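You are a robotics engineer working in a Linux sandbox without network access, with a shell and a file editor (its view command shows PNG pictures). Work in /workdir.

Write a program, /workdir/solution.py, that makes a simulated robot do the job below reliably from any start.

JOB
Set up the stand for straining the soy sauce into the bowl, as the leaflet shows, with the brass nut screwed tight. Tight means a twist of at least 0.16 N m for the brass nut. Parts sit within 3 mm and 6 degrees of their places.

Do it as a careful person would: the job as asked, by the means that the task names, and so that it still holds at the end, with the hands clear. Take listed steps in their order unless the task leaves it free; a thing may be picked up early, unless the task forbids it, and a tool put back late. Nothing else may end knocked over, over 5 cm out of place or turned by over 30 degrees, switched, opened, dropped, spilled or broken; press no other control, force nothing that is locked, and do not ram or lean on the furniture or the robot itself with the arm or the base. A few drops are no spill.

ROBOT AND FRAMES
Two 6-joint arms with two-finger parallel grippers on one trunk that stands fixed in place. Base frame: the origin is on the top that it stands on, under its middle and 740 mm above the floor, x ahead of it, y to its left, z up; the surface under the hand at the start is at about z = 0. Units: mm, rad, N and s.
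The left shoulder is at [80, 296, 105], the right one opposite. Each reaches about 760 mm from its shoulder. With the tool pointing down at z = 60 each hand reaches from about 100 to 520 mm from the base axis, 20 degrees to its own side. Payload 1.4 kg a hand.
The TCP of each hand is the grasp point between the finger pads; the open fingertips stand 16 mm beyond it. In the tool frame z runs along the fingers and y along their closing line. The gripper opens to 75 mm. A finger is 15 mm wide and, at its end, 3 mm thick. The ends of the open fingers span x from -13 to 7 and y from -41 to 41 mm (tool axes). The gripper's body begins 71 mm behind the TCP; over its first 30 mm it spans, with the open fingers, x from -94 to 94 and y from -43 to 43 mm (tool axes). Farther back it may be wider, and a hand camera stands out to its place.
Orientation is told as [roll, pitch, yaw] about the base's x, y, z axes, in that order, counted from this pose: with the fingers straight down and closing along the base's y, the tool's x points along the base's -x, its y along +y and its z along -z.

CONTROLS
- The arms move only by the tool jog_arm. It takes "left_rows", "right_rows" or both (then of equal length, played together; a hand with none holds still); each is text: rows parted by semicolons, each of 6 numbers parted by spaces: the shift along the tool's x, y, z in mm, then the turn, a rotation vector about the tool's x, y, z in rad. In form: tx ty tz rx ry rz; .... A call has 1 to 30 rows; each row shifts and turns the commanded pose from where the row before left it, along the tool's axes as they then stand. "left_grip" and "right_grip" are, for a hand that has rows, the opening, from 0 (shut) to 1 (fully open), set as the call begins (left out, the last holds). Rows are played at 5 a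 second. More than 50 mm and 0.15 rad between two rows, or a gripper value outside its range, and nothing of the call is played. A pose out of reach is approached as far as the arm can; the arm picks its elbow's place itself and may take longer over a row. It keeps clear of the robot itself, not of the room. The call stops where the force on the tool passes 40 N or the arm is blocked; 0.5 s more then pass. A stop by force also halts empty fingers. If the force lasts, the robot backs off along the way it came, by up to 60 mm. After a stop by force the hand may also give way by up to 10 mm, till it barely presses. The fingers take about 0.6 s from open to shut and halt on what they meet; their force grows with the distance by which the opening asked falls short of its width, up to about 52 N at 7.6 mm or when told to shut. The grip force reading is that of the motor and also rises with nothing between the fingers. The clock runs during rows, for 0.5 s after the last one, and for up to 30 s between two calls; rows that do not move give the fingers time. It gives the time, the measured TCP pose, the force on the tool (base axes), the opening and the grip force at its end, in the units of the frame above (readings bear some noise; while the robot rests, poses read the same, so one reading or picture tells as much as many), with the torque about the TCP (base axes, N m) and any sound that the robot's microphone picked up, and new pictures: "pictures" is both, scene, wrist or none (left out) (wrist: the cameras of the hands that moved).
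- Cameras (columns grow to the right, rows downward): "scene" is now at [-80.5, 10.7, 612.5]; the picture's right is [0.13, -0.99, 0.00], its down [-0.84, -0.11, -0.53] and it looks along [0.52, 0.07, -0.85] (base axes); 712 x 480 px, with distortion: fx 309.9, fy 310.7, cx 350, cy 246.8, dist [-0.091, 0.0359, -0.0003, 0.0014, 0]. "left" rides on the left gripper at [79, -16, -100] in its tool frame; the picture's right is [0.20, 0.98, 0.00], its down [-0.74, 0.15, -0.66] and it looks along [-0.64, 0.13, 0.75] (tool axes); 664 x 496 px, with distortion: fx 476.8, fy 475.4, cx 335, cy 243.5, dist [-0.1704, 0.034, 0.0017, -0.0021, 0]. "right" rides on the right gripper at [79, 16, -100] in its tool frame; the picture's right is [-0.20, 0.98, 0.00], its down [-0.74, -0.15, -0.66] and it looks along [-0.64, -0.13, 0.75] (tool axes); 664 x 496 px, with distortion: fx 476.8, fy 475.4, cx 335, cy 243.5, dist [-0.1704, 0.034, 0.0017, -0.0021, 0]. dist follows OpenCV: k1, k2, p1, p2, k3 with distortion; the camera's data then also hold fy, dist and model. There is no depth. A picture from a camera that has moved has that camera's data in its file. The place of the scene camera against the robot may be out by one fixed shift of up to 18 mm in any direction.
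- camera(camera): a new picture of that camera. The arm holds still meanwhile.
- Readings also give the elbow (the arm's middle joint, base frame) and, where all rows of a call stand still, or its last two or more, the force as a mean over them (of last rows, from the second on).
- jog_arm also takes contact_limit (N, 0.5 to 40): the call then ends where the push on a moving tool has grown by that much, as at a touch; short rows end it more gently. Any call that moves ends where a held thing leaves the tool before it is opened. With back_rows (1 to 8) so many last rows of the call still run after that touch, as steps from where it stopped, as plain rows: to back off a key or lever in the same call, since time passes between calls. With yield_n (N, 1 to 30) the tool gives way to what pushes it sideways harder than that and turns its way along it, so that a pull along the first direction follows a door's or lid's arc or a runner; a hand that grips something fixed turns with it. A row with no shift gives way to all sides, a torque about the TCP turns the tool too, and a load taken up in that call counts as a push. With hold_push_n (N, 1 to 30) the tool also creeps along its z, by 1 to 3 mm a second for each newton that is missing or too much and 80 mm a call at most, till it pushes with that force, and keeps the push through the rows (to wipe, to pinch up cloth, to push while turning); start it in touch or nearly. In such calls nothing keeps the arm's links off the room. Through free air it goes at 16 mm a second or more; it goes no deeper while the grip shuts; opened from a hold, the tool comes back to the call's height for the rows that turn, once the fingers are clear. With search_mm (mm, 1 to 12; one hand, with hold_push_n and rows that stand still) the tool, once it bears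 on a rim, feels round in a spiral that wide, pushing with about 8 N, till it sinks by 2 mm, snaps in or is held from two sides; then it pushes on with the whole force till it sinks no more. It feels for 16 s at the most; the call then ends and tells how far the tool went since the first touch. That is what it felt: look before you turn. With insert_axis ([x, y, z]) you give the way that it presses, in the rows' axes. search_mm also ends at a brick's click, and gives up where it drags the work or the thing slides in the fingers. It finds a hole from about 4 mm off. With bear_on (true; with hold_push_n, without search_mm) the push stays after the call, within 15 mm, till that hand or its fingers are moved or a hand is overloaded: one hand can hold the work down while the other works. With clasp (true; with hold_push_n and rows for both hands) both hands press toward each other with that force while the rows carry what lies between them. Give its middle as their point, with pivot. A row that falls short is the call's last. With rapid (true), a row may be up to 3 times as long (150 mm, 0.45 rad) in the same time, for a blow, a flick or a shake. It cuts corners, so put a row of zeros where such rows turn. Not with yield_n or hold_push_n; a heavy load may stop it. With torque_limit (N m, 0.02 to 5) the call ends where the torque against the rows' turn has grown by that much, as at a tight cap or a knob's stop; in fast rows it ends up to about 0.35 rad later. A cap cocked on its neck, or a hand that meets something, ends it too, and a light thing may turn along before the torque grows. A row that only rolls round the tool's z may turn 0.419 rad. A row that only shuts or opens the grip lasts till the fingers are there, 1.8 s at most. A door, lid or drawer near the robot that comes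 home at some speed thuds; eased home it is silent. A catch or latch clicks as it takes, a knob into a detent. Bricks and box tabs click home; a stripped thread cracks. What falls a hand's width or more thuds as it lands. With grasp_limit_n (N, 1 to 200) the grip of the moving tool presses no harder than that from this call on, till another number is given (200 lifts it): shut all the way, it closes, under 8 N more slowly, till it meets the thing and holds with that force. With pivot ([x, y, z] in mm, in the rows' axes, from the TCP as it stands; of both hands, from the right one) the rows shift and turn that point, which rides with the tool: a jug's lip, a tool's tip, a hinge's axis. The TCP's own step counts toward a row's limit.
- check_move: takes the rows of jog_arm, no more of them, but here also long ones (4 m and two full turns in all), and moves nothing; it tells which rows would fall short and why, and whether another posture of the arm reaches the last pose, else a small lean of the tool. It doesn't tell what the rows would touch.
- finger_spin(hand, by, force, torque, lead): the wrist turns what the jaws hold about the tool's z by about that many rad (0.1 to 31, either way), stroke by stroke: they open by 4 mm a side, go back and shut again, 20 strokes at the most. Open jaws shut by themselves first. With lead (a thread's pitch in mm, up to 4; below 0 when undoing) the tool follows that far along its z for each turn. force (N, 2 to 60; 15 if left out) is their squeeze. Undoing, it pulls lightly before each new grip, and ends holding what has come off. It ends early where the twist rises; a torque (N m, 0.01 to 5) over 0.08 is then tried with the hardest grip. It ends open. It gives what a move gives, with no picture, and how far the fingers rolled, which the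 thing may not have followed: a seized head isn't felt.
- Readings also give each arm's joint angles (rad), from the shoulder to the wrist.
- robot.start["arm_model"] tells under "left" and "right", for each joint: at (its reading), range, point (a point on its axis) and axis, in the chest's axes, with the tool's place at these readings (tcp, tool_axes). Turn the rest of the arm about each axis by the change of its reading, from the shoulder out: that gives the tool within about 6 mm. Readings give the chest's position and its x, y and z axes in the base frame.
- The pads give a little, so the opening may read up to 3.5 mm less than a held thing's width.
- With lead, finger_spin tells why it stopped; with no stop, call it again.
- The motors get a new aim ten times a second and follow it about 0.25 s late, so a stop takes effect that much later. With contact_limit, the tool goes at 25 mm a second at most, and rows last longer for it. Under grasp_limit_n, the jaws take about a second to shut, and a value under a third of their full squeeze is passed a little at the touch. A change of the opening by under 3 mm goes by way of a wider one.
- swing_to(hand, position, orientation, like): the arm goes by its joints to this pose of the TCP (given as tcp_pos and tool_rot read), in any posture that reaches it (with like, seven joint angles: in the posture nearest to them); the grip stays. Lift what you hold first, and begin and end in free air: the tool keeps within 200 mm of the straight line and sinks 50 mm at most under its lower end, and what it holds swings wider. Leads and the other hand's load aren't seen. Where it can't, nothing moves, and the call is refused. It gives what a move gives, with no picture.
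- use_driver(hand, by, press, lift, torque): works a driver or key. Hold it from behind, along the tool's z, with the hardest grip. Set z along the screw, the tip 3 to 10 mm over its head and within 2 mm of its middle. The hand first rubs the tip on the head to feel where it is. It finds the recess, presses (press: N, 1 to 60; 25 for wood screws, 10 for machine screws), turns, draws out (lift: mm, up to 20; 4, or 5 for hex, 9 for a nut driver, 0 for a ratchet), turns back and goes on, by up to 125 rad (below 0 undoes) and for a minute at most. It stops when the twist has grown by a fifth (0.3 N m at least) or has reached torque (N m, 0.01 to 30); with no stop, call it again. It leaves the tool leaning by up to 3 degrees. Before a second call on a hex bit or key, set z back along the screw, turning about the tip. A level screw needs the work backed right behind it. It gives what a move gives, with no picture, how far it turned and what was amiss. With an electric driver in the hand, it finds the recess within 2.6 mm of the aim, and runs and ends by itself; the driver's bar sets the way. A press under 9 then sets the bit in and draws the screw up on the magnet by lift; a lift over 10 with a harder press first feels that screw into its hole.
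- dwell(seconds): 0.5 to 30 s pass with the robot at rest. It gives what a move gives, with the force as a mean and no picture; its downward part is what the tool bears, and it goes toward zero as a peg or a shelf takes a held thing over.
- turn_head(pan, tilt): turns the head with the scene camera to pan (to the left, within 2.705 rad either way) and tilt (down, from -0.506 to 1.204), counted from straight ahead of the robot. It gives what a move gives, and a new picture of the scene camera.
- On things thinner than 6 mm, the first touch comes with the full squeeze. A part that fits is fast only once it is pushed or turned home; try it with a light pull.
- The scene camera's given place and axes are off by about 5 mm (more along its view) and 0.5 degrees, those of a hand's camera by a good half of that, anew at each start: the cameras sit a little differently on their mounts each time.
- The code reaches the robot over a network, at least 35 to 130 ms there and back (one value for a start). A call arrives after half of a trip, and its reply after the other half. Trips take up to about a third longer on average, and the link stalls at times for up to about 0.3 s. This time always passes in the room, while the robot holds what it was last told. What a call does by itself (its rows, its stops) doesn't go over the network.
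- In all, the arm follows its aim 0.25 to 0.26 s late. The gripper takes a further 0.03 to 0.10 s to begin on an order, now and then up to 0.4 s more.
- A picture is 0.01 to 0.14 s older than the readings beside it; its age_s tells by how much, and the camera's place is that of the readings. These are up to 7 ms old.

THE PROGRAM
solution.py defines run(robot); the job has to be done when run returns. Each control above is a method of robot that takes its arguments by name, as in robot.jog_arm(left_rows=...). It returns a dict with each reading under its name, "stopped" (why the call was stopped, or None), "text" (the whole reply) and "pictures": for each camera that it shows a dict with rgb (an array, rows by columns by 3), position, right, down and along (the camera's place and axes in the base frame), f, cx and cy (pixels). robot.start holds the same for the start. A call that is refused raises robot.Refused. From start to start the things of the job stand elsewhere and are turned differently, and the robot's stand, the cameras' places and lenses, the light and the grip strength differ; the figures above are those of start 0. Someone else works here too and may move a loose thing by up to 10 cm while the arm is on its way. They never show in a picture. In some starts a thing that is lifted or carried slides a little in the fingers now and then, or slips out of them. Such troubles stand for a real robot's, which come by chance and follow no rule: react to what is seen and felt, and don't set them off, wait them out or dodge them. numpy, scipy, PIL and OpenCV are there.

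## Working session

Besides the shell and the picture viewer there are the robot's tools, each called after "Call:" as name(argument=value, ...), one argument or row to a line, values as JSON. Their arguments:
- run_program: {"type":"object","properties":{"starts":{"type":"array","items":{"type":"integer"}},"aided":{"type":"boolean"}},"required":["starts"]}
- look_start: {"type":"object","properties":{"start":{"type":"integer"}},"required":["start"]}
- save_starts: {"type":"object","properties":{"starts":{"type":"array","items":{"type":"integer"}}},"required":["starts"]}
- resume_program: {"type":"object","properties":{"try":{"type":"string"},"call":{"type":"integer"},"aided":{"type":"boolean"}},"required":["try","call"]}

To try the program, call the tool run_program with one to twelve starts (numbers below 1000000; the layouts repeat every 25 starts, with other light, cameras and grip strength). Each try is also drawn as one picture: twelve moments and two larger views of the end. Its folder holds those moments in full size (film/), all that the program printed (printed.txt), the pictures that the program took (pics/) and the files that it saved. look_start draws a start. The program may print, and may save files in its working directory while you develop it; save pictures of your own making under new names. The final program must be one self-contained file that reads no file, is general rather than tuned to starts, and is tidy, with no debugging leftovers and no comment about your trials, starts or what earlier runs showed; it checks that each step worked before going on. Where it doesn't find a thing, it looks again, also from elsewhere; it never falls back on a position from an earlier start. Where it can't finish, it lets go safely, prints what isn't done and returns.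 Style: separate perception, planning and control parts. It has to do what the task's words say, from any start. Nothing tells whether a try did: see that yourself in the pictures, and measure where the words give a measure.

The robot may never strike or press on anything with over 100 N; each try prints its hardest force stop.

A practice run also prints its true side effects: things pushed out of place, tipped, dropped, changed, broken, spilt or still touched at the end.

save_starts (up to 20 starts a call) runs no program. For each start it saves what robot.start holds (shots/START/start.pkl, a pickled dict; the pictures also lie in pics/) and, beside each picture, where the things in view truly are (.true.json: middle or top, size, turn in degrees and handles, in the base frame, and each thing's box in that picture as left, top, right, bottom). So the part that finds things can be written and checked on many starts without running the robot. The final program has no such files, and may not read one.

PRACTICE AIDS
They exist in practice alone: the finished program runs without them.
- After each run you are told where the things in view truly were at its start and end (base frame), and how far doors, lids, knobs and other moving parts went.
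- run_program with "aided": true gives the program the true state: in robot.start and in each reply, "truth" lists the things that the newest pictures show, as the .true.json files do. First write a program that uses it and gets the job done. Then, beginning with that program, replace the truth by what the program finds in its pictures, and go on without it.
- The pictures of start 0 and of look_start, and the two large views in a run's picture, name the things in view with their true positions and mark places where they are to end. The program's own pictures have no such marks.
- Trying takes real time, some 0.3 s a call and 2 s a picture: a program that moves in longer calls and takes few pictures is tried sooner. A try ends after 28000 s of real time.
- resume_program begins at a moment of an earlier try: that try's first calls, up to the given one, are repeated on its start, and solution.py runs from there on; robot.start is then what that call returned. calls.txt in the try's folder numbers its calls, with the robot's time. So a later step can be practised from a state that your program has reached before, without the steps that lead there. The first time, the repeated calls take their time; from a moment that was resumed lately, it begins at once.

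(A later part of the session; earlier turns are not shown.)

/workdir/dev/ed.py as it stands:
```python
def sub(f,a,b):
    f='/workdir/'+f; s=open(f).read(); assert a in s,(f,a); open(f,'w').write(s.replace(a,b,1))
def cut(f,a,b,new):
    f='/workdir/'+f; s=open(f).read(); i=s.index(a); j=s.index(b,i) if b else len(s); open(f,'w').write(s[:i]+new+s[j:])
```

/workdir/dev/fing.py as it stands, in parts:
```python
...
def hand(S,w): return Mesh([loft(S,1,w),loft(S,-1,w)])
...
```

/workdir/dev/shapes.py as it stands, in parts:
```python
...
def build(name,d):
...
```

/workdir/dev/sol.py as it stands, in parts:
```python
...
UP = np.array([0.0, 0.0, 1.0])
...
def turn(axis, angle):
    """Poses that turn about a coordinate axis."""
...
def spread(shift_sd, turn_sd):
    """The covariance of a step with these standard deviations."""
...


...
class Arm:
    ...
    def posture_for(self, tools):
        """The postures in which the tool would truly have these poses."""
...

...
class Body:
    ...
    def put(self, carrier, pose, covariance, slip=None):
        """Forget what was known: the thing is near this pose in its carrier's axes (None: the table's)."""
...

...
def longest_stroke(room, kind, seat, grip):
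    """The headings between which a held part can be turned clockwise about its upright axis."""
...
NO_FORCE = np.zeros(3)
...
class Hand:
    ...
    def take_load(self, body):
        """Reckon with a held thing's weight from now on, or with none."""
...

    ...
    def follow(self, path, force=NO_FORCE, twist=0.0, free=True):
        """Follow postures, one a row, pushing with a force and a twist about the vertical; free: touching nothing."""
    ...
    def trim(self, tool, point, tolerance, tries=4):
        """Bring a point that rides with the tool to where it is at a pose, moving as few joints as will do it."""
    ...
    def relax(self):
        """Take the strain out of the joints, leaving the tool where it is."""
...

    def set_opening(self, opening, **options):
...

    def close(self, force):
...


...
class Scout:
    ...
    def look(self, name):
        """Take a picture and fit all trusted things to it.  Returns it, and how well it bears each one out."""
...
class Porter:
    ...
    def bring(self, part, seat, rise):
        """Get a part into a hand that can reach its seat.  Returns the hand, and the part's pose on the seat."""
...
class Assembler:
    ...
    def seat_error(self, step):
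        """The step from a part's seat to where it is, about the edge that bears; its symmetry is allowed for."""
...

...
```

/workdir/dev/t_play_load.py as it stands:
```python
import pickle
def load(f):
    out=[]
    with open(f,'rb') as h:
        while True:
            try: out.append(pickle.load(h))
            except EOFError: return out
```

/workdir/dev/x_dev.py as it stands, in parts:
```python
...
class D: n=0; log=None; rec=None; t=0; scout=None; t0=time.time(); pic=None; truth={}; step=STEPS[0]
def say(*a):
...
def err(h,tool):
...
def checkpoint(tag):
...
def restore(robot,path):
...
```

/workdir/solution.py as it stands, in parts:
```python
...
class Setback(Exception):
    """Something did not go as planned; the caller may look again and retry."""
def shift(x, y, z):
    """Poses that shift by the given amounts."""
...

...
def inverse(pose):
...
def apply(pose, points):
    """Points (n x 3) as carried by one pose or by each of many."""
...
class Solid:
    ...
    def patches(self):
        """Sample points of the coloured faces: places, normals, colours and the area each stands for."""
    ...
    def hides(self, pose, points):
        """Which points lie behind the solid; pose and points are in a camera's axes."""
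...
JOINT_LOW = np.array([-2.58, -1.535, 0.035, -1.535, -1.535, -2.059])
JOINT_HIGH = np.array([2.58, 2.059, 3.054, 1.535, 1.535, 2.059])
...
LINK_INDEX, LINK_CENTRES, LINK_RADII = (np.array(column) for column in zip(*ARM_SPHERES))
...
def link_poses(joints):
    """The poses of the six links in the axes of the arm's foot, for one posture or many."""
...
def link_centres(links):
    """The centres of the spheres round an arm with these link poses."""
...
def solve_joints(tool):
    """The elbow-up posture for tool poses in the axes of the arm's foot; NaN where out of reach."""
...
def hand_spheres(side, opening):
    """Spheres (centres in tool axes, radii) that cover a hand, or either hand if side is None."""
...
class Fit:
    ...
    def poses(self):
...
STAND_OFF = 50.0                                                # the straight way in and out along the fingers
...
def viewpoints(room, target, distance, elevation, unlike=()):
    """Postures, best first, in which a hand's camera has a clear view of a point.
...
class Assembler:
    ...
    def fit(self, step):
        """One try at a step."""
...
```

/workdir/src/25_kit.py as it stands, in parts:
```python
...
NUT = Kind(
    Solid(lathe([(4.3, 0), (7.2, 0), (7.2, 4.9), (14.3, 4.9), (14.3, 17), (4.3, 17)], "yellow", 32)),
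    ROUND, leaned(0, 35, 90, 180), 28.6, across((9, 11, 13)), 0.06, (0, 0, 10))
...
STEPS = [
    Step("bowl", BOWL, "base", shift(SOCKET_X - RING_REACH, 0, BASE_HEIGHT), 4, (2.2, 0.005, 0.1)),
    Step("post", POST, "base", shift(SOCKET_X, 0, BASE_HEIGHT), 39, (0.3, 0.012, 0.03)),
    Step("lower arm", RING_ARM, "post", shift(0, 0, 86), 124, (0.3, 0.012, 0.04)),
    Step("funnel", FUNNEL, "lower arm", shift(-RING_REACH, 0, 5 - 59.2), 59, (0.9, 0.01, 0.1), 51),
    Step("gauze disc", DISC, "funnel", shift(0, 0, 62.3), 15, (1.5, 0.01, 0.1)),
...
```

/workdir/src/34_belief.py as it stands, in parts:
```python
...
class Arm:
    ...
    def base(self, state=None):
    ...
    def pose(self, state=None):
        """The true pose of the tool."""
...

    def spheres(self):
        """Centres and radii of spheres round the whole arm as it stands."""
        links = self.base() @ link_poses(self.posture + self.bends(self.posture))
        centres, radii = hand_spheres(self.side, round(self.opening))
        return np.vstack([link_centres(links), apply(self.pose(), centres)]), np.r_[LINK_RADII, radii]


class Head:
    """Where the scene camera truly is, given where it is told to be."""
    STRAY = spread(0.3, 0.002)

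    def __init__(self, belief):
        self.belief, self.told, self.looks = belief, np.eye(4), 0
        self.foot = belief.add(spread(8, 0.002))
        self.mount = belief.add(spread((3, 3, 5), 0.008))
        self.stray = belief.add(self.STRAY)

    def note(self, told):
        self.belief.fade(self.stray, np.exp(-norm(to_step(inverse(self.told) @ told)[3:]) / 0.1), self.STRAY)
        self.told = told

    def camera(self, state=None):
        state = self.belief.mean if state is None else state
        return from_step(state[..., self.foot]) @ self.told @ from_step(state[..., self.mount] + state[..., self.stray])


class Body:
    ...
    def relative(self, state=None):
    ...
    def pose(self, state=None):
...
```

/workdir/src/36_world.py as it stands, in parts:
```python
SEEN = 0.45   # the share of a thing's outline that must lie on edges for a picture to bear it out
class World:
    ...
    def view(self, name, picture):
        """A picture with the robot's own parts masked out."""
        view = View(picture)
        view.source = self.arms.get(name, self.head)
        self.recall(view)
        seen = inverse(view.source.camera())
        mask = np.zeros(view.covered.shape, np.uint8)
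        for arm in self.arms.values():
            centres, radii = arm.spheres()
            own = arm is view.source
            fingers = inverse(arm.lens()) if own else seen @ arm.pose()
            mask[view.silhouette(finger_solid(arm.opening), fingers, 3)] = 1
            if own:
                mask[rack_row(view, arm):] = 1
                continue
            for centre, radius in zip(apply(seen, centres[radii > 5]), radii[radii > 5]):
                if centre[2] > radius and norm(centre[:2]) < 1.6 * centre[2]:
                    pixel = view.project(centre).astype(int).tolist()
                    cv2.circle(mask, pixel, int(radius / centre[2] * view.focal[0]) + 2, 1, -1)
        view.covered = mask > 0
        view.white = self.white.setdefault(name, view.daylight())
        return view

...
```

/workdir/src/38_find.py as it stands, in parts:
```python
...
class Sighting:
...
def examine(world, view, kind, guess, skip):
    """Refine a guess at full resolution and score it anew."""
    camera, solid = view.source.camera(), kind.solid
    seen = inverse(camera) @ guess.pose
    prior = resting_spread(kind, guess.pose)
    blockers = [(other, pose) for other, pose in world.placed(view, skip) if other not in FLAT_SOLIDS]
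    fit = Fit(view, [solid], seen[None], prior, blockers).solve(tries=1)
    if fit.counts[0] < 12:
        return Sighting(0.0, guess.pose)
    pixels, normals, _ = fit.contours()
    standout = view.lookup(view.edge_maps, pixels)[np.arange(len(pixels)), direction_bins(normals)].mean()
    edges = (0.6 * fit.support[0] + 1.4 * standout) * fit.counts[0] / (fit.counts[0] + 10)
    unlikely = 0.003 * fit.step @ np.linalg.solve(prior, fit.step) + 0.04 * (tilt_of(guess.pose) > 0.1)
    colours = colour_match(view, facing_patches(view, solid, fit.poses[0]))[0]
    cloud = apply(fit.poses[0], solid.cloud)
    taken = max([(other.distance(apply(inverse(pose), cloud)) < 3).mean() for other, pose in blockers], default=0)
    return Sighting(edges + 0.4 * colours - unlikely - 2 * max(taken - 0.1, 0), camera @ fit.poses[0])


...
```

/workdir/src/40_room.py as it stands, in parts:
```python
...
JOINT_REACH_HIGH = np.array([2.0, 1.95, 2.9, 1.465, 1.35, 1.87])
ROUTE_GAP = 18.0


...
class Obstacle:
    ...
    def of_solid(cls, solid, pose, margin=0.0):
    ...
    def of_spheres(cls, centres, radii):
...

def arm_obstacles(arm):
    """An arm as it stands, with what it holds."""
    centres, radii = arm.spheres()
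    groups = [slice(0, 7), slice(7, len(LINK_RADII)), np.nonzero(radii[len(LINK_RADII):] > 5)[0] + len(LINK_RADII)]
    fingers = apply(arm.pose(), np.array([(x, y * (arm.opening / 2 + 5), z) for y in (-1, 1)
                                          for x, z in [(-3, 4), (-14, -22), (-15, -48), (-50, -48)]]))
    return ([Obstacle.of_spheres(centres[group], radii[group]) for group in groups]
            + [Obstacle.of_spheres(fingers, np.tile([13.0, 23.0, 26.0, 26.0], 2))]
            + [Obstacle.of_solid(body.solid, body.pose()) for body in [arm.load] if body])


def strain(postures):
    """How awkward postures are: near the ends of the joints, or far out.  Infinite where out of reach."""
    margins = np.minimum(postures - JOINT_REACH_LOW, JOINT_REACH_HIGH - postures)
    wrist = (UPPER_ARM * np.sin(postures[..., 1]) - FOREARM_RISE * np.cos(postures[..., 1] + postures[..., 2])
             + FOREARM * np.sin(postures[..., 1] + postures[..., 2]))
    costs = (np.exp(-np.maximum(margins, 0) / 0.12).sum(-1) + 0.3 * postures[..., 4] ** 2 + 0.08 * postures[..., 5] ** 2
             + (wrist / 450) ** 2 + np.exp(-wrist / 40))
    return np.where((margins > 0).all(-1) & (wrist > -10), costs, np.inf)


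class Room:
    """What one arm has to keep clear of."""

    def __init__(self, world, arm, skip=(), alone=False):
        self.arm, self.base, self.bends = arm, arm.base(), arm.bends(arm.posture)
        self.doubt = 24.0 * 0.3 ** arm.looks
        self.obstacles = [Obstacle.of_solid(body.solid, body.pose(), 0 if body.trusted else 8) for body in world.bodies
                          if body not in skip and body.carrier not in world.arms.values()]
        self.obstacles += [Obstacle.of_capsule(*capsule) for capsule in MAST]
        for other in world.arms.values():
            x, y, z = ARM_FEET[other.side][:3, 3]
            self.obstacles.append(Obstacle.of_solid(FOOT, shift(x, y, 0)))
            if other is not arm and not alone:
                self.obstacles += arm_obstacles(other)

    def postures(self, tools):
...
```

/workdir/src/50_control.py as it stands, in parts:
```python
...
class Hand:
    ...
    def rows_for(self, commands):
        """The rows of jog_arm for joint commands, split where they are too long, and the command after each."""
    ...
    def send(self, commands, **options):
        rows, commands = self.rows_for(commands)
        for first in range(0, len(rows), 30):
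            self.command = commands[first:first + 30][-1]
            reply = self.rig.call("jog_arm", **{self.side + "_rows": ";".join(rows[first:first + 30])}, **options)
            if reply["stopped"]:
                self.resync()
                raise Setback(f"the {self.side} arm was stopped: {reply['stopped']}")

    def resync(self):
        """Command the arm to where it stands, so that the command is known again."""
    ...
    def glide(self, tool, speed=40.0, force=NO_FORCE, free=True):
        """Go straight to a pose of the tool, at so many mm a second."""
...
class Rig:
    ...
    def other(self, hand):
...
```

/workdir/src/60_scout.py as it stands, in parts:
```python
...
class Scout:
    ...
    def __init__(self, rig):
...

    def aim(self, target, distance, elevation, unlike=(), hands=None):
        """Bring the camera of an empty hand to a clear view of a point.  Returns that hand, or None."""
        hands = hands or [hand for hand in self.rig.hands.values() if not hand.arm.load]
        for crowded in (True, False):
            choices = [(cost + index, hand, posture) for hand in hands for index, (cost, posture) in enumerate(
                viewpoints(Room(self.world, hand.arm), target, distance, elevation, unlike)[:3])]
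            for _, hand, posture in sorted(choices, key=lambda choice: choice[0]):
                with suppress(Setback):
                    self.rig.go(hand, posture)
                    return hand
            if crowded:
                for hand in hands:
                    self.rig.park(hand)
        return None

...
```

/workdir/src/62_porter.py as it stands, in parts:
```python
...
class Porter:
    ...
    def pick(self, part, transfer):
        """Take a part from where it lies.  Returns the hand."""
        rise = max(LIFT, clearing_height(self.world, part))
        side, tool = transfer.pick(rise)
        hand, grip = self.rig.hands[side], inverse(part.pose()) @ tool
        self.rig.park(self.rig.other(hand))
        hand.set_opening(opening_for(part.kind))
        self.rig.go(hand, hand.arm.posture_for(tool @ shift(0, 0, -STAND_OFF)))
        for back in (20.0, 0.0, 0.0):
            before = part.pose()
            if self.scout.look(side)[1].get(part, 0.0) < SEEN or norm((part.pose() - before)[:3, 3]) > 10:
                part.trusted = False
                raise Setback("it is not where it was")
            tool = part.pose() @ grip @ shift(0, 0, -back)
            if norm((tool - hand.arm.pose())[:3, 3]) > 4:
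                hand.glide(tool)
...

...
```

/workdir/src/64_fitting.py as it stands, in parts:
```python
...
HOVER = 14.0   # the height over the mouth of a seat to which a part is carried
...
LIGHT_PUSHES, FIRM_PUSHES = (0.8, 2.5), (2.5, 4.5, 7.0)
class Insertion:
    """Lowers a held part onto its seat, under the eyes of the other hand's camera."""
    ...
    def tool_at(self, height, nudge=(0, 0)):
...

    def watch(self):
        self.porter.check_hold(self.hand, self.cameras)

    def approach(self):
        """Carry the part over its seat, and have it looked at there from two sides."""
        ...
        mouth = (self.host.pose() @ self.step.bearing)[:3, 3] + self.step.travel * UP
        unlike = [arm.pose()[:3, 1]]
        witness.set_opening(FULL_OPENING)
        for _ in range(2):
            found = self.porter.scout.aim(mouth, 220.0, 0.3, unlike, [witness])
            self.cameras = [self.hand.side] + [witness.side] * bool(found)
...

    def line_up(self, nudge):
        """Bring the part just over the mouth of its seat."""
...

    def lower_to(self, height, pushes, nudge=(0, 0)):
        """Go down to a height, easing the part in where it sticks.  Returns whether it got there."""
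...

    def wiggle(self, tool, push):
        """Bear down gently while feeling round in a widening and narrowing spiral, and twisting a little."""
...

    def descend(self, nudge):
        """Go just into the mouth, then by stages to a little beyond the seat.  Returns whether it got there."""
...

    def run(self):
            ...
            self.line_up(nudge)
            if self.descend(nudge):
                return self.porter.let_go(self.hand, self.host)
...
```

```bash
cd /workdir; for s in 0 2 6; do echo "#### $s"; grep -E "=====|STOPP|SETB|WIGG|LINEUP|seat |RELOC|NO VIEW|SEEK|SETDOWN|SOUND" runs/017_start$s/log.txt | cut -c1-150; done
```

```text
#### 0
[25 58s] ===== bowl
[63 154s] LINEUP (0, 0)
[81 179s] WIGGLE 2.5 [-2.  -0.3 -1.5  3.1 10.8  0.5]
[88 184s] seat bowl True [-0.4 -0.4  0.1  0.5 -3.9  0. ]
[88 184s] ===== post
[106 219s] LINEUP (0, 0)
[127 245s] WIGGLE 0.8 [-0.5 -0.2 -4.9  4.6 11.6  2.6]
[137 253s] seat post True [ 0.4  2.3 -0.   3.1  4.  57.3]
[137 253s] ===== lower arm
[156 294s] LINEUP (0, 0)
[175 319s] WIGGLE 2.5 [-0.7 -0.5 -9.3  0.7 11.4 16.2]
[179 327s] WIGGLE 4.5 [ -0.4  -0.1 -12.5  10.3  13.7  -5. ]
[189 336s] seat lower arm True [  0.1  -0.3  -0.2   1.5  -2.3 -27.3]
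[189 336s] ===== funnel
[208 378s] LINEUP (0, 0)
[228 398s] RELOCATE funnel False [0. 0. 0. 0. 0. 0.]
[236 409s] seat funnel True [ 0.6 -0.2 -0.  -0.7 -4.2  0. ]
[236 409s] ===== gauze disc
[255 454s] LINEUP (0, 0)
[282 487s] seat gauze disc True [ 0.1  0.5  0.9 11.2 16.9 -0. ]
[282 487s] ===== spacer
[290 504s] SETBACK it is not where it was
[305 532s] SETDOWN [400. 336.   8.] tilt 0.00
[331 580s] LINEUP (0, 0)
[354 603s] seat spacer True [  0.3   0.1  -0.4   9.1 -13.5  10.3]
[354 603s] ===== upper arm
[374 650s] LINEUP (0, 0)
[392 674s] WIGGLE 0.8 [-3.2  2.7 -4.8  7.9 22.3  4.2]
[402 689s] WIGGLE 2.5 [ 0.6 -0.  -8.7 16.  30.9  4.7]
[409 695s] seat upper arm True [ 0.2  0.   0.   3.1 -4.9  6.2]
#### 2
[25 60s] ===== bowl
[60 142s] LINEUP (0, 0)
[82 166s] seat bowl True [-0.5  1.5 -0.1  4.2 -3.4  0. ]
[82 166s] ===== post
[103 206s] LINEUP (0, 0)
[121 230s] WIGGLE 0.8 [ 0.3 -0.9 -5.1  2.7 16.6 -5. ]
[128 242s] WIGGLE 2.5 [ 0.9 -1.6 -4.   8.7 11.  -2.3]
[135 247s] seat post True [-0.1  0.7  0.9 -0.6  3.5 48.9]
[135 247s] ===== lower arm
[154 289s] LINEUP (0, 0)
[178 321s] WIGGLE 2.5 [ -2.2   0.5 -15.3  11.2   9.5 -16.2]
[182 329s] WIGGLE 4.5 [  0.2  -0.2 -16.9  11.   12.3  49.2]
[189 342s] WIGGLE 2.5 [ -2.   -0.9 -10.8   7.8  17.5  -3.7]
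[193 350s] WIGGLE 4.5 [ -0.7  -0.7 -14.5   9.7  15.9  -4. ]
[200 355s] seat lower arm True [  0.5  -0.2  -0.1   1.1  -6.5 -25.8]
[200 355s] ===== funnel
[219 396s] LINEUP (0, 0)
[236 422s] WIGGLE 0.8 [ -2.4  -1.9  -7.5 -19.2  11.   10.7]
[246 438s] WIGGLE 2.5 [ -0.2  -2.3  -6.4 -46.4  33.  -31.1]
[253 444s] seat funnel True [ 0.6  0.1  0.1 12.9  0.4 -0. ]
[253 444s] ===== gauze disc
[273 491s] LINEUP (0, 0)
[290 515s] WIGGLE 0.8 [ -0.1  -2.3  -6.4 -17.7  12.3   6.4]
[292 515s] RELOCATE gauze disc False [0. 0. 0. 0. 0. 0.]
[295 520s] RELOCATE gauze disc False [0. 0. 0. 0. 0. 0.]
[300 526s] seat gauze disc True [  1.1   0.4  -0.   25.1 -20.8  -0. ]
[300 526s] ===== spacer
[306 548s] SETBACK it is not where it was
[329 607s] LINEUP (0, 0)
[346 631s] WIGGLE 2.5 [ -0.5  -0.3 -16.7 106.3  86.   25.6]
[350 639s] WIGGLE 4.5 [ -0.7   0.6 -21.8  -5.4  -2.8  -3. ]
[360 649s] seat spacer True [  0.2  -0.6  -0.5 -10.5 -10.1 -12. ]
[360 649s] ===== upper arm
[379 690s] LINEUP (0, 0)
[404 719s] seat upper arm True [-0.  -0.  -0.   4.9 -4.4  2.4]
#### 6
[25 63s] ===== bowl
[62 162s] LINEUP (0, 0)
[87 193s] WIGGLE 2.5 [-2.7 -1.5 -1.8 -5.   5.8 21.9]
[94 198s] seat bowl True [-1.4  0.7  0.2  4.2 -3.6 -0. ]
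[94 198s] ===== post
[117 251s] LINEUP (0, 0)
[139 278s] WIGGLE 0.8 [ -0.1  -2.   -5.8   1.8  12.  -13.4]
[146 289s] WIGGLE 2.5 [ 0.3 -0.8 -1.8  0.9 -0.2 -2.9]
[153 293s] seat post True [ -0.2   0.3   0.9  14.4   3.3 -19.3]
[153 293s] ===== lower arm
[164 314s] RELOCATE lower arm False [ 0. -0.  0.  0.  0.  0.]
[166 321s] RELOCATE lower arm True [-0.1  0.1 -0.  -3.2  0.2 -0.2]
[171 333s] LINEUP (0, 0)
[184 352s] WIGGLE 0.8 [-2.4 -2.  -6.1 -5.5 24.4 -3.2]
[188 356s] RELOCATE lower arm False [0. 0. 0. 0. 0. 0.]
[194 365s] RELOCATE lower arm False [-0. -0.  0.  0.  0.  0.]
[197 374s] WIGGLE 2.5 [-0.8 -1.6 -5.8  6.4 16.8 24.6]
[198 374s] RELOCATE lower arm False [0. 0. 0. 0. 0. 0.]
[204 381s] seat lower arm True [-0.1 -0.2 -0.4 -3.7  0.5 -7.5]
[204 381s] ===== funnel
[223 424s] LINEUP (0, 0)
[244 453s] WIGGLE 0.8 [-1.1 -2.5 -3.6 -2.4  7.1 -9.5]
[252 461s] RELOCATE funnel True [ 0.1  0.3 -0.2  6.5 -1.6  1.2]
[257 469s] seat funnel True [ 0.2 -0.9  0.6  0.1  0.2  0. ]
[257 469s] ===== gauze disc
[275 512s] LINEUP (0, 0)
[292 531s] RELOCATE gauze disc False [0. 0. 0. 0. 0. 0.]
[297 538s] seat gauze disc True [  0.9   0.8   0.4   6.9 -27.3  -0. ]
[297 538s] ===== spacer
[315 575s] LINEUP (0, 0)
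[342 603s] seat spacer True [-0.5  0.1 -0.6  7.1 -3.1  7.3]
[342 603s] ===== upper arm
[355 626s] RELOCATE upper arm False [0. 0. 0. 0. 0. 0.]
[357 633s] RELOCATE upper arm False [0. 0. 0. 0. 0. 0.]
[362 646s] LINEUP (0, 0)
[365 650s] RELOCATE upper arm False [-0.  0.  0.  0.  0.  0.]
[371 657s] RELOCATE upper arm False [0. 0. 0. 0. 0. 0.]
[378 666s] RELOCATE upper arm False [ 0. -0.  0.  0.  0.  0.]
[381 671s] RELOCATE upper arm False [ 0. -0.  0.  0.  0.  0.]
[384 680s] WIGGLE 2.5 [  0.6  -0.4  -8.8 -14.1  28.6  10.9]
[385 680s] RELOCATE upper arm False [ 0. -0.  0.  0.  0.  0.]
[388 685s] RELOCATE upper arm False [0. 0. 0. 0. 0. 0.]
[394 693s] seat upper arm True [-0.1 -0.1  0.2 -6.4 -7.8  2.8]
```

```bash
cd /workdir/dev; python3 show.py 017_start8 501 481 485 487; for s in 0 2; do grep -B12 -A22 "SETBACK it is not" ../runs/017_start$s/log.txt | cut -c1-200; done
```

```text
[282 487s] ===== spacer
[283 493s] travel right 2 [0.0, -0.6, 1.45, 0.7, 0.0, 0.0] short [  8.   -1.4  10.1  -3.7 -14.3   6.1]
[284 495s] opening left 42.0 -> 42.1 0.0
[285 499s] travel left 2 [-0.04, 0.48, 1.58, 0.81, -0.68, 1.03] short [ 3.9  1.2  0.4  0.5 -0.7  7.9]
[286 499s] SLIP post
[286 499s]   reg (286, 'left') [-0.2  0.5 -0.8 -1.7  2.1  2.3] 0.8s base:0.71 green b:0.57 post:0.89 spacer:0.94 lower a:0.90 
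[287 502s] glide left [  7.7 -18.2 -22.5] err [  1.2  -0.5  -0.    0.1  -8.2 -11.7] F [0.5, 1.1, 2.3] 42.1
[287 502s] trim 0 err [ 1.2 -0.5 -0. ] [  0.1  -8.2 -11.7] bias [-0.5  0.1  2.5  3.2  4.1  4.3] f [1.42, 0.94, 0.92, 1.04, 1.1, 0.7]
[288 502s]   reg (288, 'left') [ 0.4 -0.2 -0.1 -2.2  1.3  1.7] 0.8s base:0.72 green b:0.59 post:0.77 spacer:0.86 
[289 504s] glide left [  2.8 -12.6 -14.7] err [ 0.7  0.7  0.3  2.7 -3.2 -6. ] F [-1.0, 0.8, 2.2] 42.1
[289 504s] trim 0 err [0.7 0.7 0.3] [ 2.7 -3.2 -6. ] bias [-1.  -0.4  4.   1.3  4.   1.1] f [1.43, 0.93, 0.95, 1.07, 1.1, 0.76]
[290 504s]   reg (290, 'left') [-0.2  0.3  0.5  1.6  1.   0.6] 0.6s base:0.78 green b:0.41 post:0.93 
[290 504s] SETBACK it is not where it was
[291 510s] travel left 3 [0.17, 0.09, 2.13, 0.48, -0.82, -0.97] short [ 2.5  0.1 -3.3  5.9 -2.5 -2.2]
[291 510s] aim left [498.6 169.   10. ] dir [0.72, -0.03, -0.69] range 279
[292 510s]   reg (292, 'left') [ 0.4 -0.1  0.3 -0.3 -2.   0.5] 0.1s base:0.56 green b:0.85 
[292 510s] note spacer [501.6 168.4   7.4] tilt 0.01
[292 510s]   reg (292, 'left') [ 0.  0. -0. -0. -0. -0.] 0.1s spacer:0.93 
[292 510s] confirm spacer 1.45 True
[293 515s] opening left 42.0 -> 42.1 0.2
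[294 520s] travel left 2 [-0.25, 0.73, 1.05, 1.26, -0.21, 0.9] short [-0.9 -3.   8.4 -8.6 -6.   7.1]
[295 520s]   reg (295, 'left') [ 0.1  0.4  0.3 -0.8  0.4 -0.8] 0.8s base:0.75 post:0.86 spacer:0.86 
[296 522s] glide left [  0.   -7.7 -27.1] err [-0.2  0.3  1.1  1.1 -0.8 -1.6] F [0.0, 1.4, 1.8] 42.1
[296 522s] trim 0 err [-0.2  0.3  1.1] [ 1.1 -0.8 -1.6] bias [-0.  -1.5  7.8 -2.2 -1.5  3.7] f [1.45, 0.92, 0.9, 1.03, 1.1, 0.82]
[297 522s]   reg (297, 'left') [ 0.2  0.4  0.5 -0.1  0.4  1.2] 0.9s base:0.79 spacer:0.79 post:0.87 
[298 525s] glide left [  1.6  -4.8 -20.4] err [-2.5 -0.2 -1.4 -0.7  6.9 -3.6] F [-1.6, 1.4, 1.1] 42.1
[299 526s] trim 1 err [-0.2  0.5 -1.2] [ 1.8 -4.7 -0.9] bias [ 0.3 -0.9  4.8 -1.2 -0.5  2.4] f [1.45, 0.94, 0.85, 1.03, 1.08, 0.84]
[300 526s]   reg (300, 'left') [-0.1 -0.4 -0.5 -1.5  1.9 -1.1] 0.7s base:0.73 green b:0.82 spacer:0.77 
[302 528s] trim 2 err [-0.9 -0.2  0.4] [-7.3 -5.3  0.6] bias [ 0.3 -0.9  6.7 -2.9  2.2  2.4] f [1.45, 0.94, 0.81, 1.0, 1.07, 0.84]
[303 530s] opening left 0.0 -> 23.4 24.8
[304 532s] glide left [ 0.  0. 30.] err [ 1.2  0.8 -0.9  7.2 -4.9  0.4] F [-1.5, 0.3, -3.4] 23.4
[305 532s]   reg (305, 'left') [-0.4  0.3  0.5  0.3  0.8 -1.1] 0.7s base:0.79 blue bo:0.69 post:0.78 spacer:0.92  held [-1.   0.2  1.3  4.3 -8.6  1.7]
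[305 532s] hold spacer True tcp [-0.2  2.6 24.5] z [0.01, -0.26, -0.97] | off [  67.4  101.  -121.5] [  3.8 -22.4] yaw 357
[305 532s] SETDOWN [400. 336.   8.] tilt 0.00
[306 538s] travel left 3 [0.1, 0.25, 1.79, 0.9, 0.05, -0.2] short [ 3.2 -2.6  0.4  0.2 -6.5 -4.8]
[300 526s] CHECKPOINT gauze 300
[300 526s] ===== spacer
[301 534s] travel right 2 [-0.08, -0.45, 2.37, 1.24, 0.61, 0.6] short [-8.5  7.6 -5.   6.   0.9 -9.1]
[301 534s] aim right [ 222.5 -161.9   26.8] dir [0.41, 0.04, -0.91] range 232
[302 534s]   reg (302, 'right') [1.  0.4 0.1 0.1 0.  0.2] 0.9s base:0.81 blue bo:0.83 bowl:0.89 
[302 534s] note cup [ 225.5 -168.6   27.5] tilt 0.15
[302 534s]   reg (302, 'right') [-0.1 -0.1 -0.  -0.1 -0.   0.1] 0.3s cup:0.58 
[302 534s] confirm cup 1.02 True
[303 541s] travel right 2 [0.0, -0.6, 1.45, 0.7, 0.0, 0.0] short [ 3.6 -2.2 -4.6 -5.3 -1.4  1.3]
[304 543s] opening left 42.0 -> 42.0 0.1
[305 548s] travel left 2 [-0.04, -0.3, 2.42, 1.06, -0.78, 1.53] short [-1.7  2.3 -6.1  8.5 -2.8  6.9]
[306 548s]   reg (306, 'left') [ 0.2  0.1  0.5 -0.3 -0.8 -3.3] 1.4s base:0.72 green b:0.80 post:0.97 bowl:0.73 spacer:0.28 nut:0.74 basket:0.84 lower a:0.69 cup:0.50 
[306 548s] SETBACK it is not where it was
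[307 554s] travel right 2 [1.1, -0.14, 2.37, -0.04, 0.3, 1.61] short [-4.8 -4.5  6.7 -2.9  5.2  5.3]
[307 554s] aim right [239.7 165.2  13.1] dir [0.61, 0.38, -0.7] range 278
[308 554s]   reg (308, 'right') [ 0.5  0.8 -0.1 -0.1 -2.1  3.7] 0.7s base:0.81 green b:0.74 bowl:0.87 nut:0.81 upper a:0.90 
[308 554s] note spacer [239.7 163.3  12.1] tilt 1.58
[308 554s]   reg (308, 'right') [ 0. -0.  0. -0.  0.  0.] 0.1s spacer:0.80 
[308 554s] confirm spacer 1.29 True
[309 561s] travel right 2 [0.0, -0.6, 1.45, 0.7, 0.0, 0.0] short [  5.8   7.1 -11.6   8.9   2.2  -0.7]
[310 562s] opening left 42.0 -> 42.0 0.0
[312 570s] travel left 4 [-0.0, -0.28, 2.43, 1.05, -0.41, -1.56] short [ 7.7  0.4 -2.7  7.7  1.9 -1.2]
[313 570s]   reg (313, 'left') [-0.4  1.6  0.3  2.6  1.  -3.6] 0.5s base:0.94 green b:0.92 spacer:0.85 
[314 572s] glide left [  0.1 -11.1 -27.9] err [-0.4  0.1  0.7  4.8  0.1  1.2] F [1.2, 2.1, 1.9] 42.0
[314 572s] trim 0 err [-0.4  0.1  0.7] [4.8 0.1 1.2] bias [-2.4  5.8 -1.1 -5.3  3.5 -0.6] f [1.01, 0.68, 0.97, 1.05, 1.21, 1.15]
[315 572s]   reg (315, 'left') [ 0.7 -0.4  0.1 -4.1  0.5 -0.4] 0.6s base:0.95 green b:0.61 spacer:0.80 
[316 574s] glide left [  0.9  -8.  -19.2] err [ 0.3  0.8 -0.7  2.  -0.1  3.7] F [0.4, 1.7, 1.0] 42.0
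[316 574s] trim 0 err [ 0.3  0.8 -0.7] [ 2.  -0.1  3.7] bias [-3.7  6.2 -2.1 -5.   2.3 -0.2] f [1.02, 0.69, 0.96, 1.04, 1.24, 1.14]
[317 574s]   reg (317, 'left') [ 0.2 -0.  -0.2 -0.4  0.3  0.3] 0.6s base:0.91 green b:0.61 spacer:0.85 
[317 574s] trim 0 err [ 0.1  0.8 -0.6] [0.6 4.  2.7] bias [-3.7  6.2 -2.1 -5.   2.3 -0.2] f [1.02, 0.69, 0.96, 1.04, 1.24, 1.14]
[318 577s] opening left 0.0 -> 23.5 23.8
[319 578s] glide left [ 0.  0. 30.] err [-0.1 -0.6  0.5 -2.6  1.   1.1] F [-2.0, 0.9, -3.8] 23.5
[320 578s]   reg (320, 'left') [-0.2  0.6 -0.2 -0.1 -0.3 -2. ] 0.6s base:0.87 green b:0.55 spacer:0.79  held [-0.2  0.2 -1.   4.1 -0.6  2.8]
[320 578s] hold spacer True tcp [-7.1  0.2  1.3] z [0.91, -0.01, 0.41] | off [-202.6  105.4 -107. ] [ -10.7 -999.9] yaw -718
[322 590s] travel left 3 [-0.23, 0.41, 1.06, 1.26, -1.1, 1.03] short [-1.1  4.1  1.7  3.6 -3.   1.6]
```

View /workdir/view/m1.png

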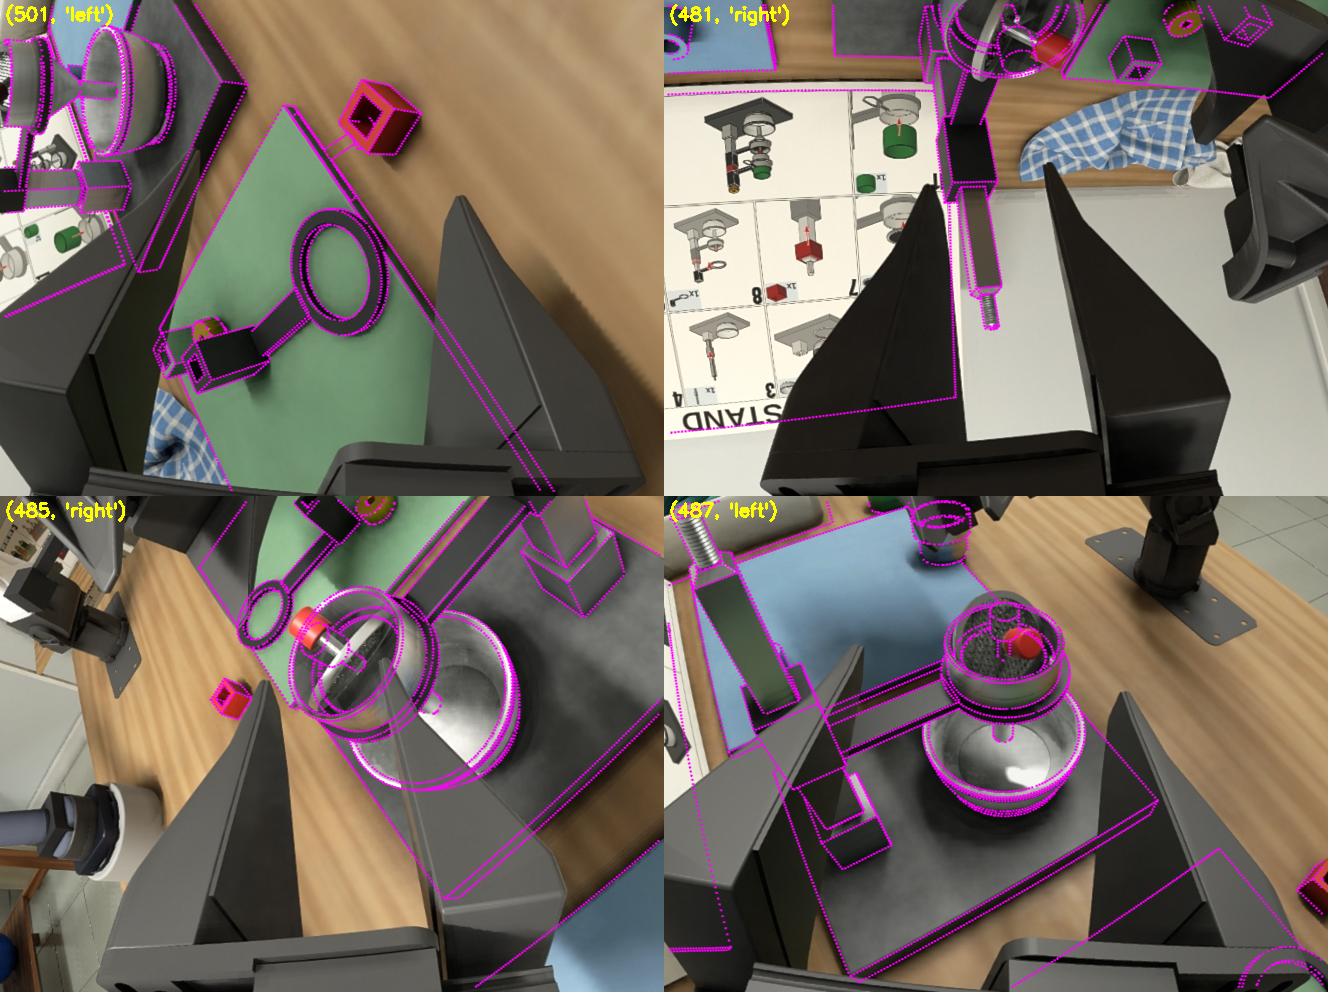

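```bash
cd /workdir; python3 - <<'EOF'
import sys; sys.path.insert(0,'dev')
from ed import *
# guard and joint limits
sub('src/50_control.py','''        rows, commands = self.rows_for(commands)
''','''        rows, commands = self.rows_for(np.clip(commands, JOINT_LOW, JOINT_HIGH))
''')
sub('src/50_control.py','''            if reply["stopped"]:
                self.resync()
                raise Setback(f"the {self.side} arm was stopped: {reply['stopped']}")
''','''            if reply["stopped"] or "out of reach" in reply["text"]:
                self.resync()
                raise Setback(f"the {self.side} arm was stopped: {reply['stopped'] or 'a row fell short'}")
''')
cut('src/34_belief.py','    def spheres(self):','\n\nclass Head','''    def spheres(self, tool):
        """Centres and radii of spheres round the whole arm with its tool at a pose."""
        links = self.base() @ link_poses(solve_joints(inverse(self.base()) @ tool))
        centres, radii = hand_spheres(self.side, round(self.opening))
        return np.vstack([link_centres(links), apply(tool, centres)]), np.r_[LINK_RADII, radii]
''')
sub('src/36_world.py','arm.spheres()','arm.spheres(arm.pose())')
cut('src/40_room.py','def arm_obstacles(arm):','def strain','''def arm_obstacles(arm, tool):
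    """An arm with its tool at a pose, with what it holds, and with the margin that the robot keeps from itself."""
    centres, radii = arm.spheres(tool)
    groups = [slice(0, 7), slice(7, len(LINK_RADII)), np.nonzero(radii[len(LINK_RADII):] > 5)[0] + len(LINK_RADII)]
    fingers = apply(tool, np.array([(x, y * (arm.opening / 2 + 5), z) for y in (-1, 1)
                                    for x, z in [(-3, 4), (-14, -22), (-15, -48), (-50, -48)]]))
    return ([Obstacle.of_spheres(centres[group], radii[group] + ARM_MARGIN) for group in groups]
            + [Obstacle.of_spheres(fingers, np.tile([13.0, 23.0, 26.0, 26.0], 2) + ARM_MARGIN)]
            + [Obstacle.of_solid(body.solid, tool @ body.relative()) for body in [arm.load] if body])


''')
sub('src/40_room.py','ROUTE_GAP = 18.0\n','ROUTE_GAP, ARM_MARGIN = 18.0, 8.0\n')
sub('src/40_room.py','''    def __init__(self, world, arm, skip=(), alone=False):
''','''    def __init__(self, world, arm, skip=(), alone=False, ahead=()):
        """Some things may be skipped, or the other arm; or more poses of that arm's tool be kept free for it."""
''')
sub('src/40_room.py','''                self.obstacles += arm_obstacles(other)
''','''                self.obstacles += [each for tool in [other.pose(), *ahead] for each in arm_obstacles(other, tool)]
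''')
sub('src/60_scout.py','unlike=(), hands=None):','unlike=(), hands=None, ahead=()):')
sub('src/60_scout.py','viewpoints(Room(self.world, hand.arm), target','viewpoints(Room(self.world, hand.arm, ahead=ahead), target')
sub('src/64_fitting.py','''        unlike = [arm.pose()[:3, 1]]
''','''        unlike = [arm.pose()[:3, 1]]
        ahead = [self.tool_at(self.step.travel / 2), self.tool_at(0), self.tool_at(0) @ shift(0, 0, -STAND_OFF)]
''')
sub('src/64_fitting.py','unlike, [witness])','unlike, [witness], ahead)')
cut('src/64_fitting.py','    def lower_to(','    def wiggle','''    def lower_to(self, height, slack, pushes, nudge=(0, 0)):
        """Go down to a height, easing the part in where it sticks.  Returns whether it got within some slack of it."""
        self.hand.glide(self.tool_at(height, nudge), 10.0 + 0.6 * abs(self.height - height), free=False)
        self.watch()
        for push in pushes:
            if self.height < height + slack:
                break
            self.wiggle(self.tool_at(max(self.height - 2, height)), push)
            self.watch()
            if self.height > height + slack + 4:
                self.hand.glide(self.tool_at(max(self.height - 20, height)), 20.0, free=False)
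        return self.height < height + slack

''')
cut('src/64_fitting.py','    def descend(','    def run','''    def enter(self, nudge):
        """Go just into the mouth.  Returns whether the part went in."""
        depth = min(8.0, 0.5 * self.step.travel)
        return self.lower_to(self.step.travel - depth, max(depth - 3.5, 2.0), LIGHT_PUSHES, nudge)

    def drive_home(self):
        """Go by stages to a little beyond the seat.  Returns whether the part got there."""
        stages = np.linspace(self.height, 0, 2 + int(self.height / 45))[1:-1]
        return (all(self.lower_to(height, 12.0, FIRM_PUSHES) for height in stages)
                and (self.lower_to(-1.0, 2.5, FIRM_PUSHES) or self.lower_to(-1.0, 3.2, FIRM_PUSHES[1:])))

''')
sub('src/64_fitting.py','if self.descend(nudge):','if self.enter(nudge) and self.drive_home():')
sub('src/62_porter.py','[1].get(part, 0.0) < SEEN or norm','[1].get(part, 1.0) < SEEN or norm')
sub('src/38_find.py','''    return Sighting(edges + 0.4 * colours - unlikely - 2 * max(taken - 0.1, 0), camera @ fit.poses[0])
''','''    beyond = 10 * apply(fit.poses[0], solid.patches[0][solid.patches[2] == kind.colour])
    borrowed = max([other.hides(pose, beyond).mean() for other, pose in blockers if kind.colour in other.colours], default=0)
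    return Sighting(edges + 0.4 * colours - 0.3 * borrowed - unlikely - 2 * max(taken - 0.1, 0), camera @ fit.poses[0])
''')
EOF
grep -n "spheres()" src/*.py dev/t_*.py; cat >> src/64_fitting.py <<'EOF'
EOF
cat > dev/mkres.py <<'EOF'
# python3 dev/mkres.py 017_start0 upper dev/x_n.py  -> solution.py resuming from that checkpoint
import sys,glob,base64,zlib,pickle,os
run=glob.glob(f'/workdir/runs/{sys.argv[1]}*')[0]; raw=open(f'{run}/ck_{sys.argv[2]}.pkl','rb').read()
open('/workdir/dev/x_ck.py','w').write(f'import base64,zlib\nCK=zlib.decompress(base64.b64decode({base64.b64encode(zlib.compress(raw))!r}))\n')
os.system('cd /workdir; python3 build.py dev/x_dev.py dev/x_ck.py '+' '.join(sys.argv[3:]))
print('call',pickle.loads(raw)['n'])
EOF
sed -n 1,3p runs/017_start0/calls.txt | cut -c1-200; sed -n 405,412p runs/017_start0/calls.txt | cut -c1-150
```

```text
1 0.8 s swing_to
2 4.9 s jog_arm
3 5.7 s swing_to
405 692.0 s jog_arm
406 693.0 s jog_arm
407 694.6 s jog_arm
408 694.7 s camera
409 695.5 s camera
410 699.8 s jog_arm
411 704.8 s jog_arm
```

```bash
cd /workdir; python3 - <<'EOF'
import sys; sys.path.insert(0,'dev')
from ed import *
sub('src/64_fitting.py','''        ahead = [self.tool_at(self.step.travel / 2), self.tool_at(0), self.tool_at(0) @ shift(0, 0, -STAND_OFF)]
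''','')
sub('src/64_fitting.py','unlike, [witness], ahead)','unlike, [witness], self.ahead())')
sub('src/64_fitting.py','''    def watch(self):''','''    def ahead(self):
        """Poses of the tool that the other arm has to leave free."""
        return [self.tool_at(self.step.travel / 2), self.tool_at(0), self.tool_at(0) @ shift(0, 0, -STAND_OFF)]

    def watch(self):''')
EOF
cat > dev/x_n.py <<'EOF'
def RUN(robot):
    A=restore(robot,CK); step=D.step=STEPS[7]; W=A.world; nut,post=A.things['nut'],A.things['post']
    hand,pose=A.porter.bring(nut,post.pose()@step.seat,step.travel+HOVER)
    ins=Insertion(A.porter,hand,step,pose); grip=inverse(nut.relative())
    first,last=longest_stroke(Room(W,hand.arm,[nut],alone=True),NUT,post.pose()@step.seat,grip); say('stroke',first,last)
    ins.seat=step.seat@turn(Z,first)
    tool=lambda h,a,back=0: post.pose()@shift(0,0,h)@step.seat@turn(Z,a)@grip@shift(0,0,-back)
    ins.ahead=lambda:[tool(8,a) for a in np.linspace(first,last,4)]
    ins.approach(); ins.line_up((0,0)); grip=inverse(nut.relative())
    say('ENTER',ins.enter((0,0))); grip=inverse(nut.relative()); h=ins.height; say('H',h)
    def sweep(h,a,b,force=NO_FORCE,n=3,free=False):
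        cs=np.linspace(a,b,n+1)
        for u,v in zip(cs,cs[1:]):
            angles=np.linspace(u,v,2+int(abs(u-v)/0.09))[1:]; path=hand.arm.posture_for(np.array([tool(h,x) for x in [*angles,angles[-1]]]))
            hand.follow(path,force,free=free); r=A.rig.reply
            say('sweep',round(v,2),'err',err(hand,tool(h,v)),'F',r[hand.side+'_force'],'M',r[hand.side+'_moment'],hand.arm.opening)
    sweep(h,first,last,-1.5*UP); ins.watch(); say('H',ins.height); h=ins.height
    checkpoint('nut1')
    for k in range(8):
        p=nut.pose(); hand.take_load(None); nut.put(post,inverse(post.pose())@p,spread(1.5,.05)); hand.relax(); hand.set_opening(42)
        sweep(h,last,first,n=1,free=True)
        for s in ins.cameras: A.scout.look(s)
        e=A.seat_error(step); say('NUT',e*[1,1,1,1e3,1e3,1e3]); h=e[2]
        hand.trim(tool(h,first),np.zeros(3),1.0); hand.close(15)
        sweep(h,first,last,-1.0*UP)
EOF
python3 dev/mkres.py 017_start0 upper dev/x_n.py
```

```text
call 409
```

Call:
resume_program(
  try="017_start0",
  call=409,
)

```text
start 0: the program ran to its end; ended at 719 s after 13 calls; force stops 0; side effects: none; picture: runs/018_start0/film.png
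truly, at the start (base frame, mm): catch bowl middle [133.0, -111.0, 21.0], turned -105.0 degrees; square post middle [450.0, 235.0, 113.0], turned -90.0 degrees; ring arm middle [359.0, 466.0, 29.0], turned 22.0 degrees; steel funnel middle [465.0, -66.0, 47.0], turned 143.0 degrees; gauze disc middle [451.0, -296.0, 24.0], turned 18.0 degrees; red spacer middle [496.0, 170.0, 10.0], turned -70.0 degrees; ring arm middle [363.0, 315.0, 30.0], turned -90.0 degrees; strainer cup middle [280.0, -116.0, 30.0], turned 90.0 degrees; seed basket middle [240.0, -355.0, 17.0], turned -18.0 degrees; brass nut middle [240.0, 325.0, 17.0], turned 39.0 degrees; teal t-shirt middle [437.0, -435.0, 41.0]; blue board middle [365.0, -180.0, 16.0], turned -90.0 degrees; green board middle [365.0, 320.0, 17.0], turned -90.0 degrees; washing tub middle [445.0, -440.0, 35.0], turned 0.0 degrees; slate base middle [360.0, 70.0, 30.0], turned -90.0 degrees; blue straining cloth middle [591.0, 332.0, 15.0]
truly, at the end (base frame, mm): catch bowl middle [325.0, 70.0, 41.0], turned -74.0 degrees; square post middle [429.0, 70.0, 125.0], turned -90.0 degrees; ring arm middle [366.0, 70.0, 191.0], turned -90.0 degrees; steel funnel middle [326.0, 70.0, 89.0], turned 141.0 degrees; gauze disc middle [326.0, 70.0, 129.0], turned 83.0 degrees; red spacer middle [429.0, 70.0, 160.0], turned 0.0 degrees; ring arm middle [367.0, 70.0, 127.0], turned -90.0 degrees; strainer cup middle [280.0, -116.0, 30.0], turned 90.0 degrees; seed basket middle [240.0, -355.0, 17.0], turned -18.0 degrees; brass nut middle [280.0, 291.0, 17.0], turned 24.0 degrees; green board middle [365.0, 320.0, 17.0], turned -90.0 degrees; slate base middle [360.0, 70.0, 30.0], turned -90.0 degrees; blue straining cloth middle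 [591.0, 332.0, 15.0]
 travel
    self.follow(paced(corners, 0.5 if self.arm.load else 0.8))
    ~~~~~~~~~~~^^^^^^^^^^^^^^^^^^^^^^^^^^^^^^^^^^^^^^^^^^^^^^^
  File "solution.py", line 1865, in follow
    self.send(self.led(path, np.array(ways)) + torques / STIFFNESS)
    ~~~~~~~~~^^^^^^^^^^^^^^^^^^^^^^^^^^^^^^^^^^^^^^^^^^^^^^^^^^^^^^
  File "solution.py", line 1842, in send
    raise Setback(f"the {self.side} arm was stopped: {reply['stopped'] or 'a row fell short'}")
<run_path>.Setback: the left arm was stopped: stopped in row 12 (left hand): the held thing left the tool; the commanded pose is now the measured one

end 422 calls 719s real 1046s
```

```bash
cd /workdir; cut -c1-220 runs/018_start0/log.txt | head -30; ls runs/018_start0/pics; cd dev; python3 show.py 018_start0 415 417 420 raw
```

```text
[0 0s] start
[409 0s] restored
[410 701s] travel right 2 [0.0, -0.6, 1.45, 0.7, 0.0, 0.0] short [14.5 -0.2 -2.   5.1 -8.4  3.5]
[411 702s] opening left 46.6 -> 46.6 0.1
[412 705s] travel left 3 [-0.61, -0.48, 2.53, 1.14, 0.82, -1.58] short [  8.  -13.3   9.1 -13.5  -0.9  17.2]
[413 705s]   reg (413, 'left') [ 0.5 -0.3  0.4 -1.5  0.4  8.7] 0.8s green b:0.71 nut:0.72 
[414 708s] glide left [ 13.6  18.  -20.4] err [  1.2  -0.9   0.6  -2.7 -10.8   1.5] F [1.0, -4.2, 1.8] 46.6
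[414 708s] trim 0 err [ 1.2 -0.9  0.6] [ -2.7 -10.8   1.5] bias [ 6.1 -9.9  4.7 -3.6 -3.4 13.2] f [1.65, 0.84, 0.95, 1.2, 1.15, 0.96]
[415 708s]   reg (415, 'left') [-0.4 -0.5  0.3  0.  -1.3  2.8] 0.7s green b:0.67 nut:0.71 
[416 710s] glide left [  6.9  12.6 -13.7] err [ 0.3  0.2 -0.   1.2 -2.9 -0.8] F [0.0, -3.8, 3.1] 46.6
[416 710s] trim 0 err [ 0.3  0.2 -0. ] [ 1.2 -2.9 -0.8] bias [  5.9 -10.6   4.2  -1.5  -4.1  11.9] f [1.64, 0.82, 0.95, 1.18, 1.17, 0.94]
[417 710s]   reg (417, 'left') [0.3 0.4 0.  3.9 3.3 0.2] 0.6s green b:0.57 nut:0.64 
[417 710s] trim 0 err [-0.3  0.6 -0.3] [-3.   1.2  0.5] bias [  5.9 -10.6   4.2  -1.5  -4.1  11.9] f [1.64, 0.82, 0.95, 1.18, 1.17, 0.94]
[418 712s] opening left 0.0 -> 28.7 26.2
[419 714s] glide left [ 0.  0. 30.] err [-0.5  0.8 -0.3  0.2 -2.  -1.2] F [-0.4, -2.0, -3.4] 28.7
[420 714s]   reg (420, 'left') [-0.6  0.3  0.2 -0.1 -1.9  0.6] 0.6s green b:0.69 nut:0.70  held [  0.6   0.3  -2.1  -9.1  -3.6 -16. ]
[420 714s] hold nut True tcp [-1.8 -3.8 19.5] z [0.38, 0.63, -0.67] | off [-192.5  254.7 -173.4] [11.9  0. ] yaw -84
[420 714s] stroke 5.497787143782138 3.9269908169872414
[421 718s] STOPPED stopped in row 12 (left hand): the held thing left the tool; the commanded pose is now the measured one
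[421 718s] SOUND heard: thud
[422 719s] SETBACK the left arm was stopped: stopped in row 12 (left hand): the held thing left the tool; the commanded pose is now the measured one
[422 719s] Traceback (most recent call last):
  File "solution.py", line 2614, in run
    try: (RUN if 'RUN' in globals() else _run)(robot)
         ~~~~~~~~~~~~~~~~~~~~~~~~~~~~~~~~~~~~~^^^^^^^
  File "solution.py", line 2632, in RUN
    ins.approach(); ins.line_up((0,0)); grip=inverse(nut.relative())
    ~~~~~~~~~~~~^^
  File "solution.py", line 2300, in approach
    self.porter.carry(self.hand, self.tool_at(self.step.travel + HOVER) @ self.part.relative())
454_right.json
454_right.png
458_left.json
458_left.png
460_left.json
460_left.png
463_left.json
463_left.png
466_left.json
466_left.png
```

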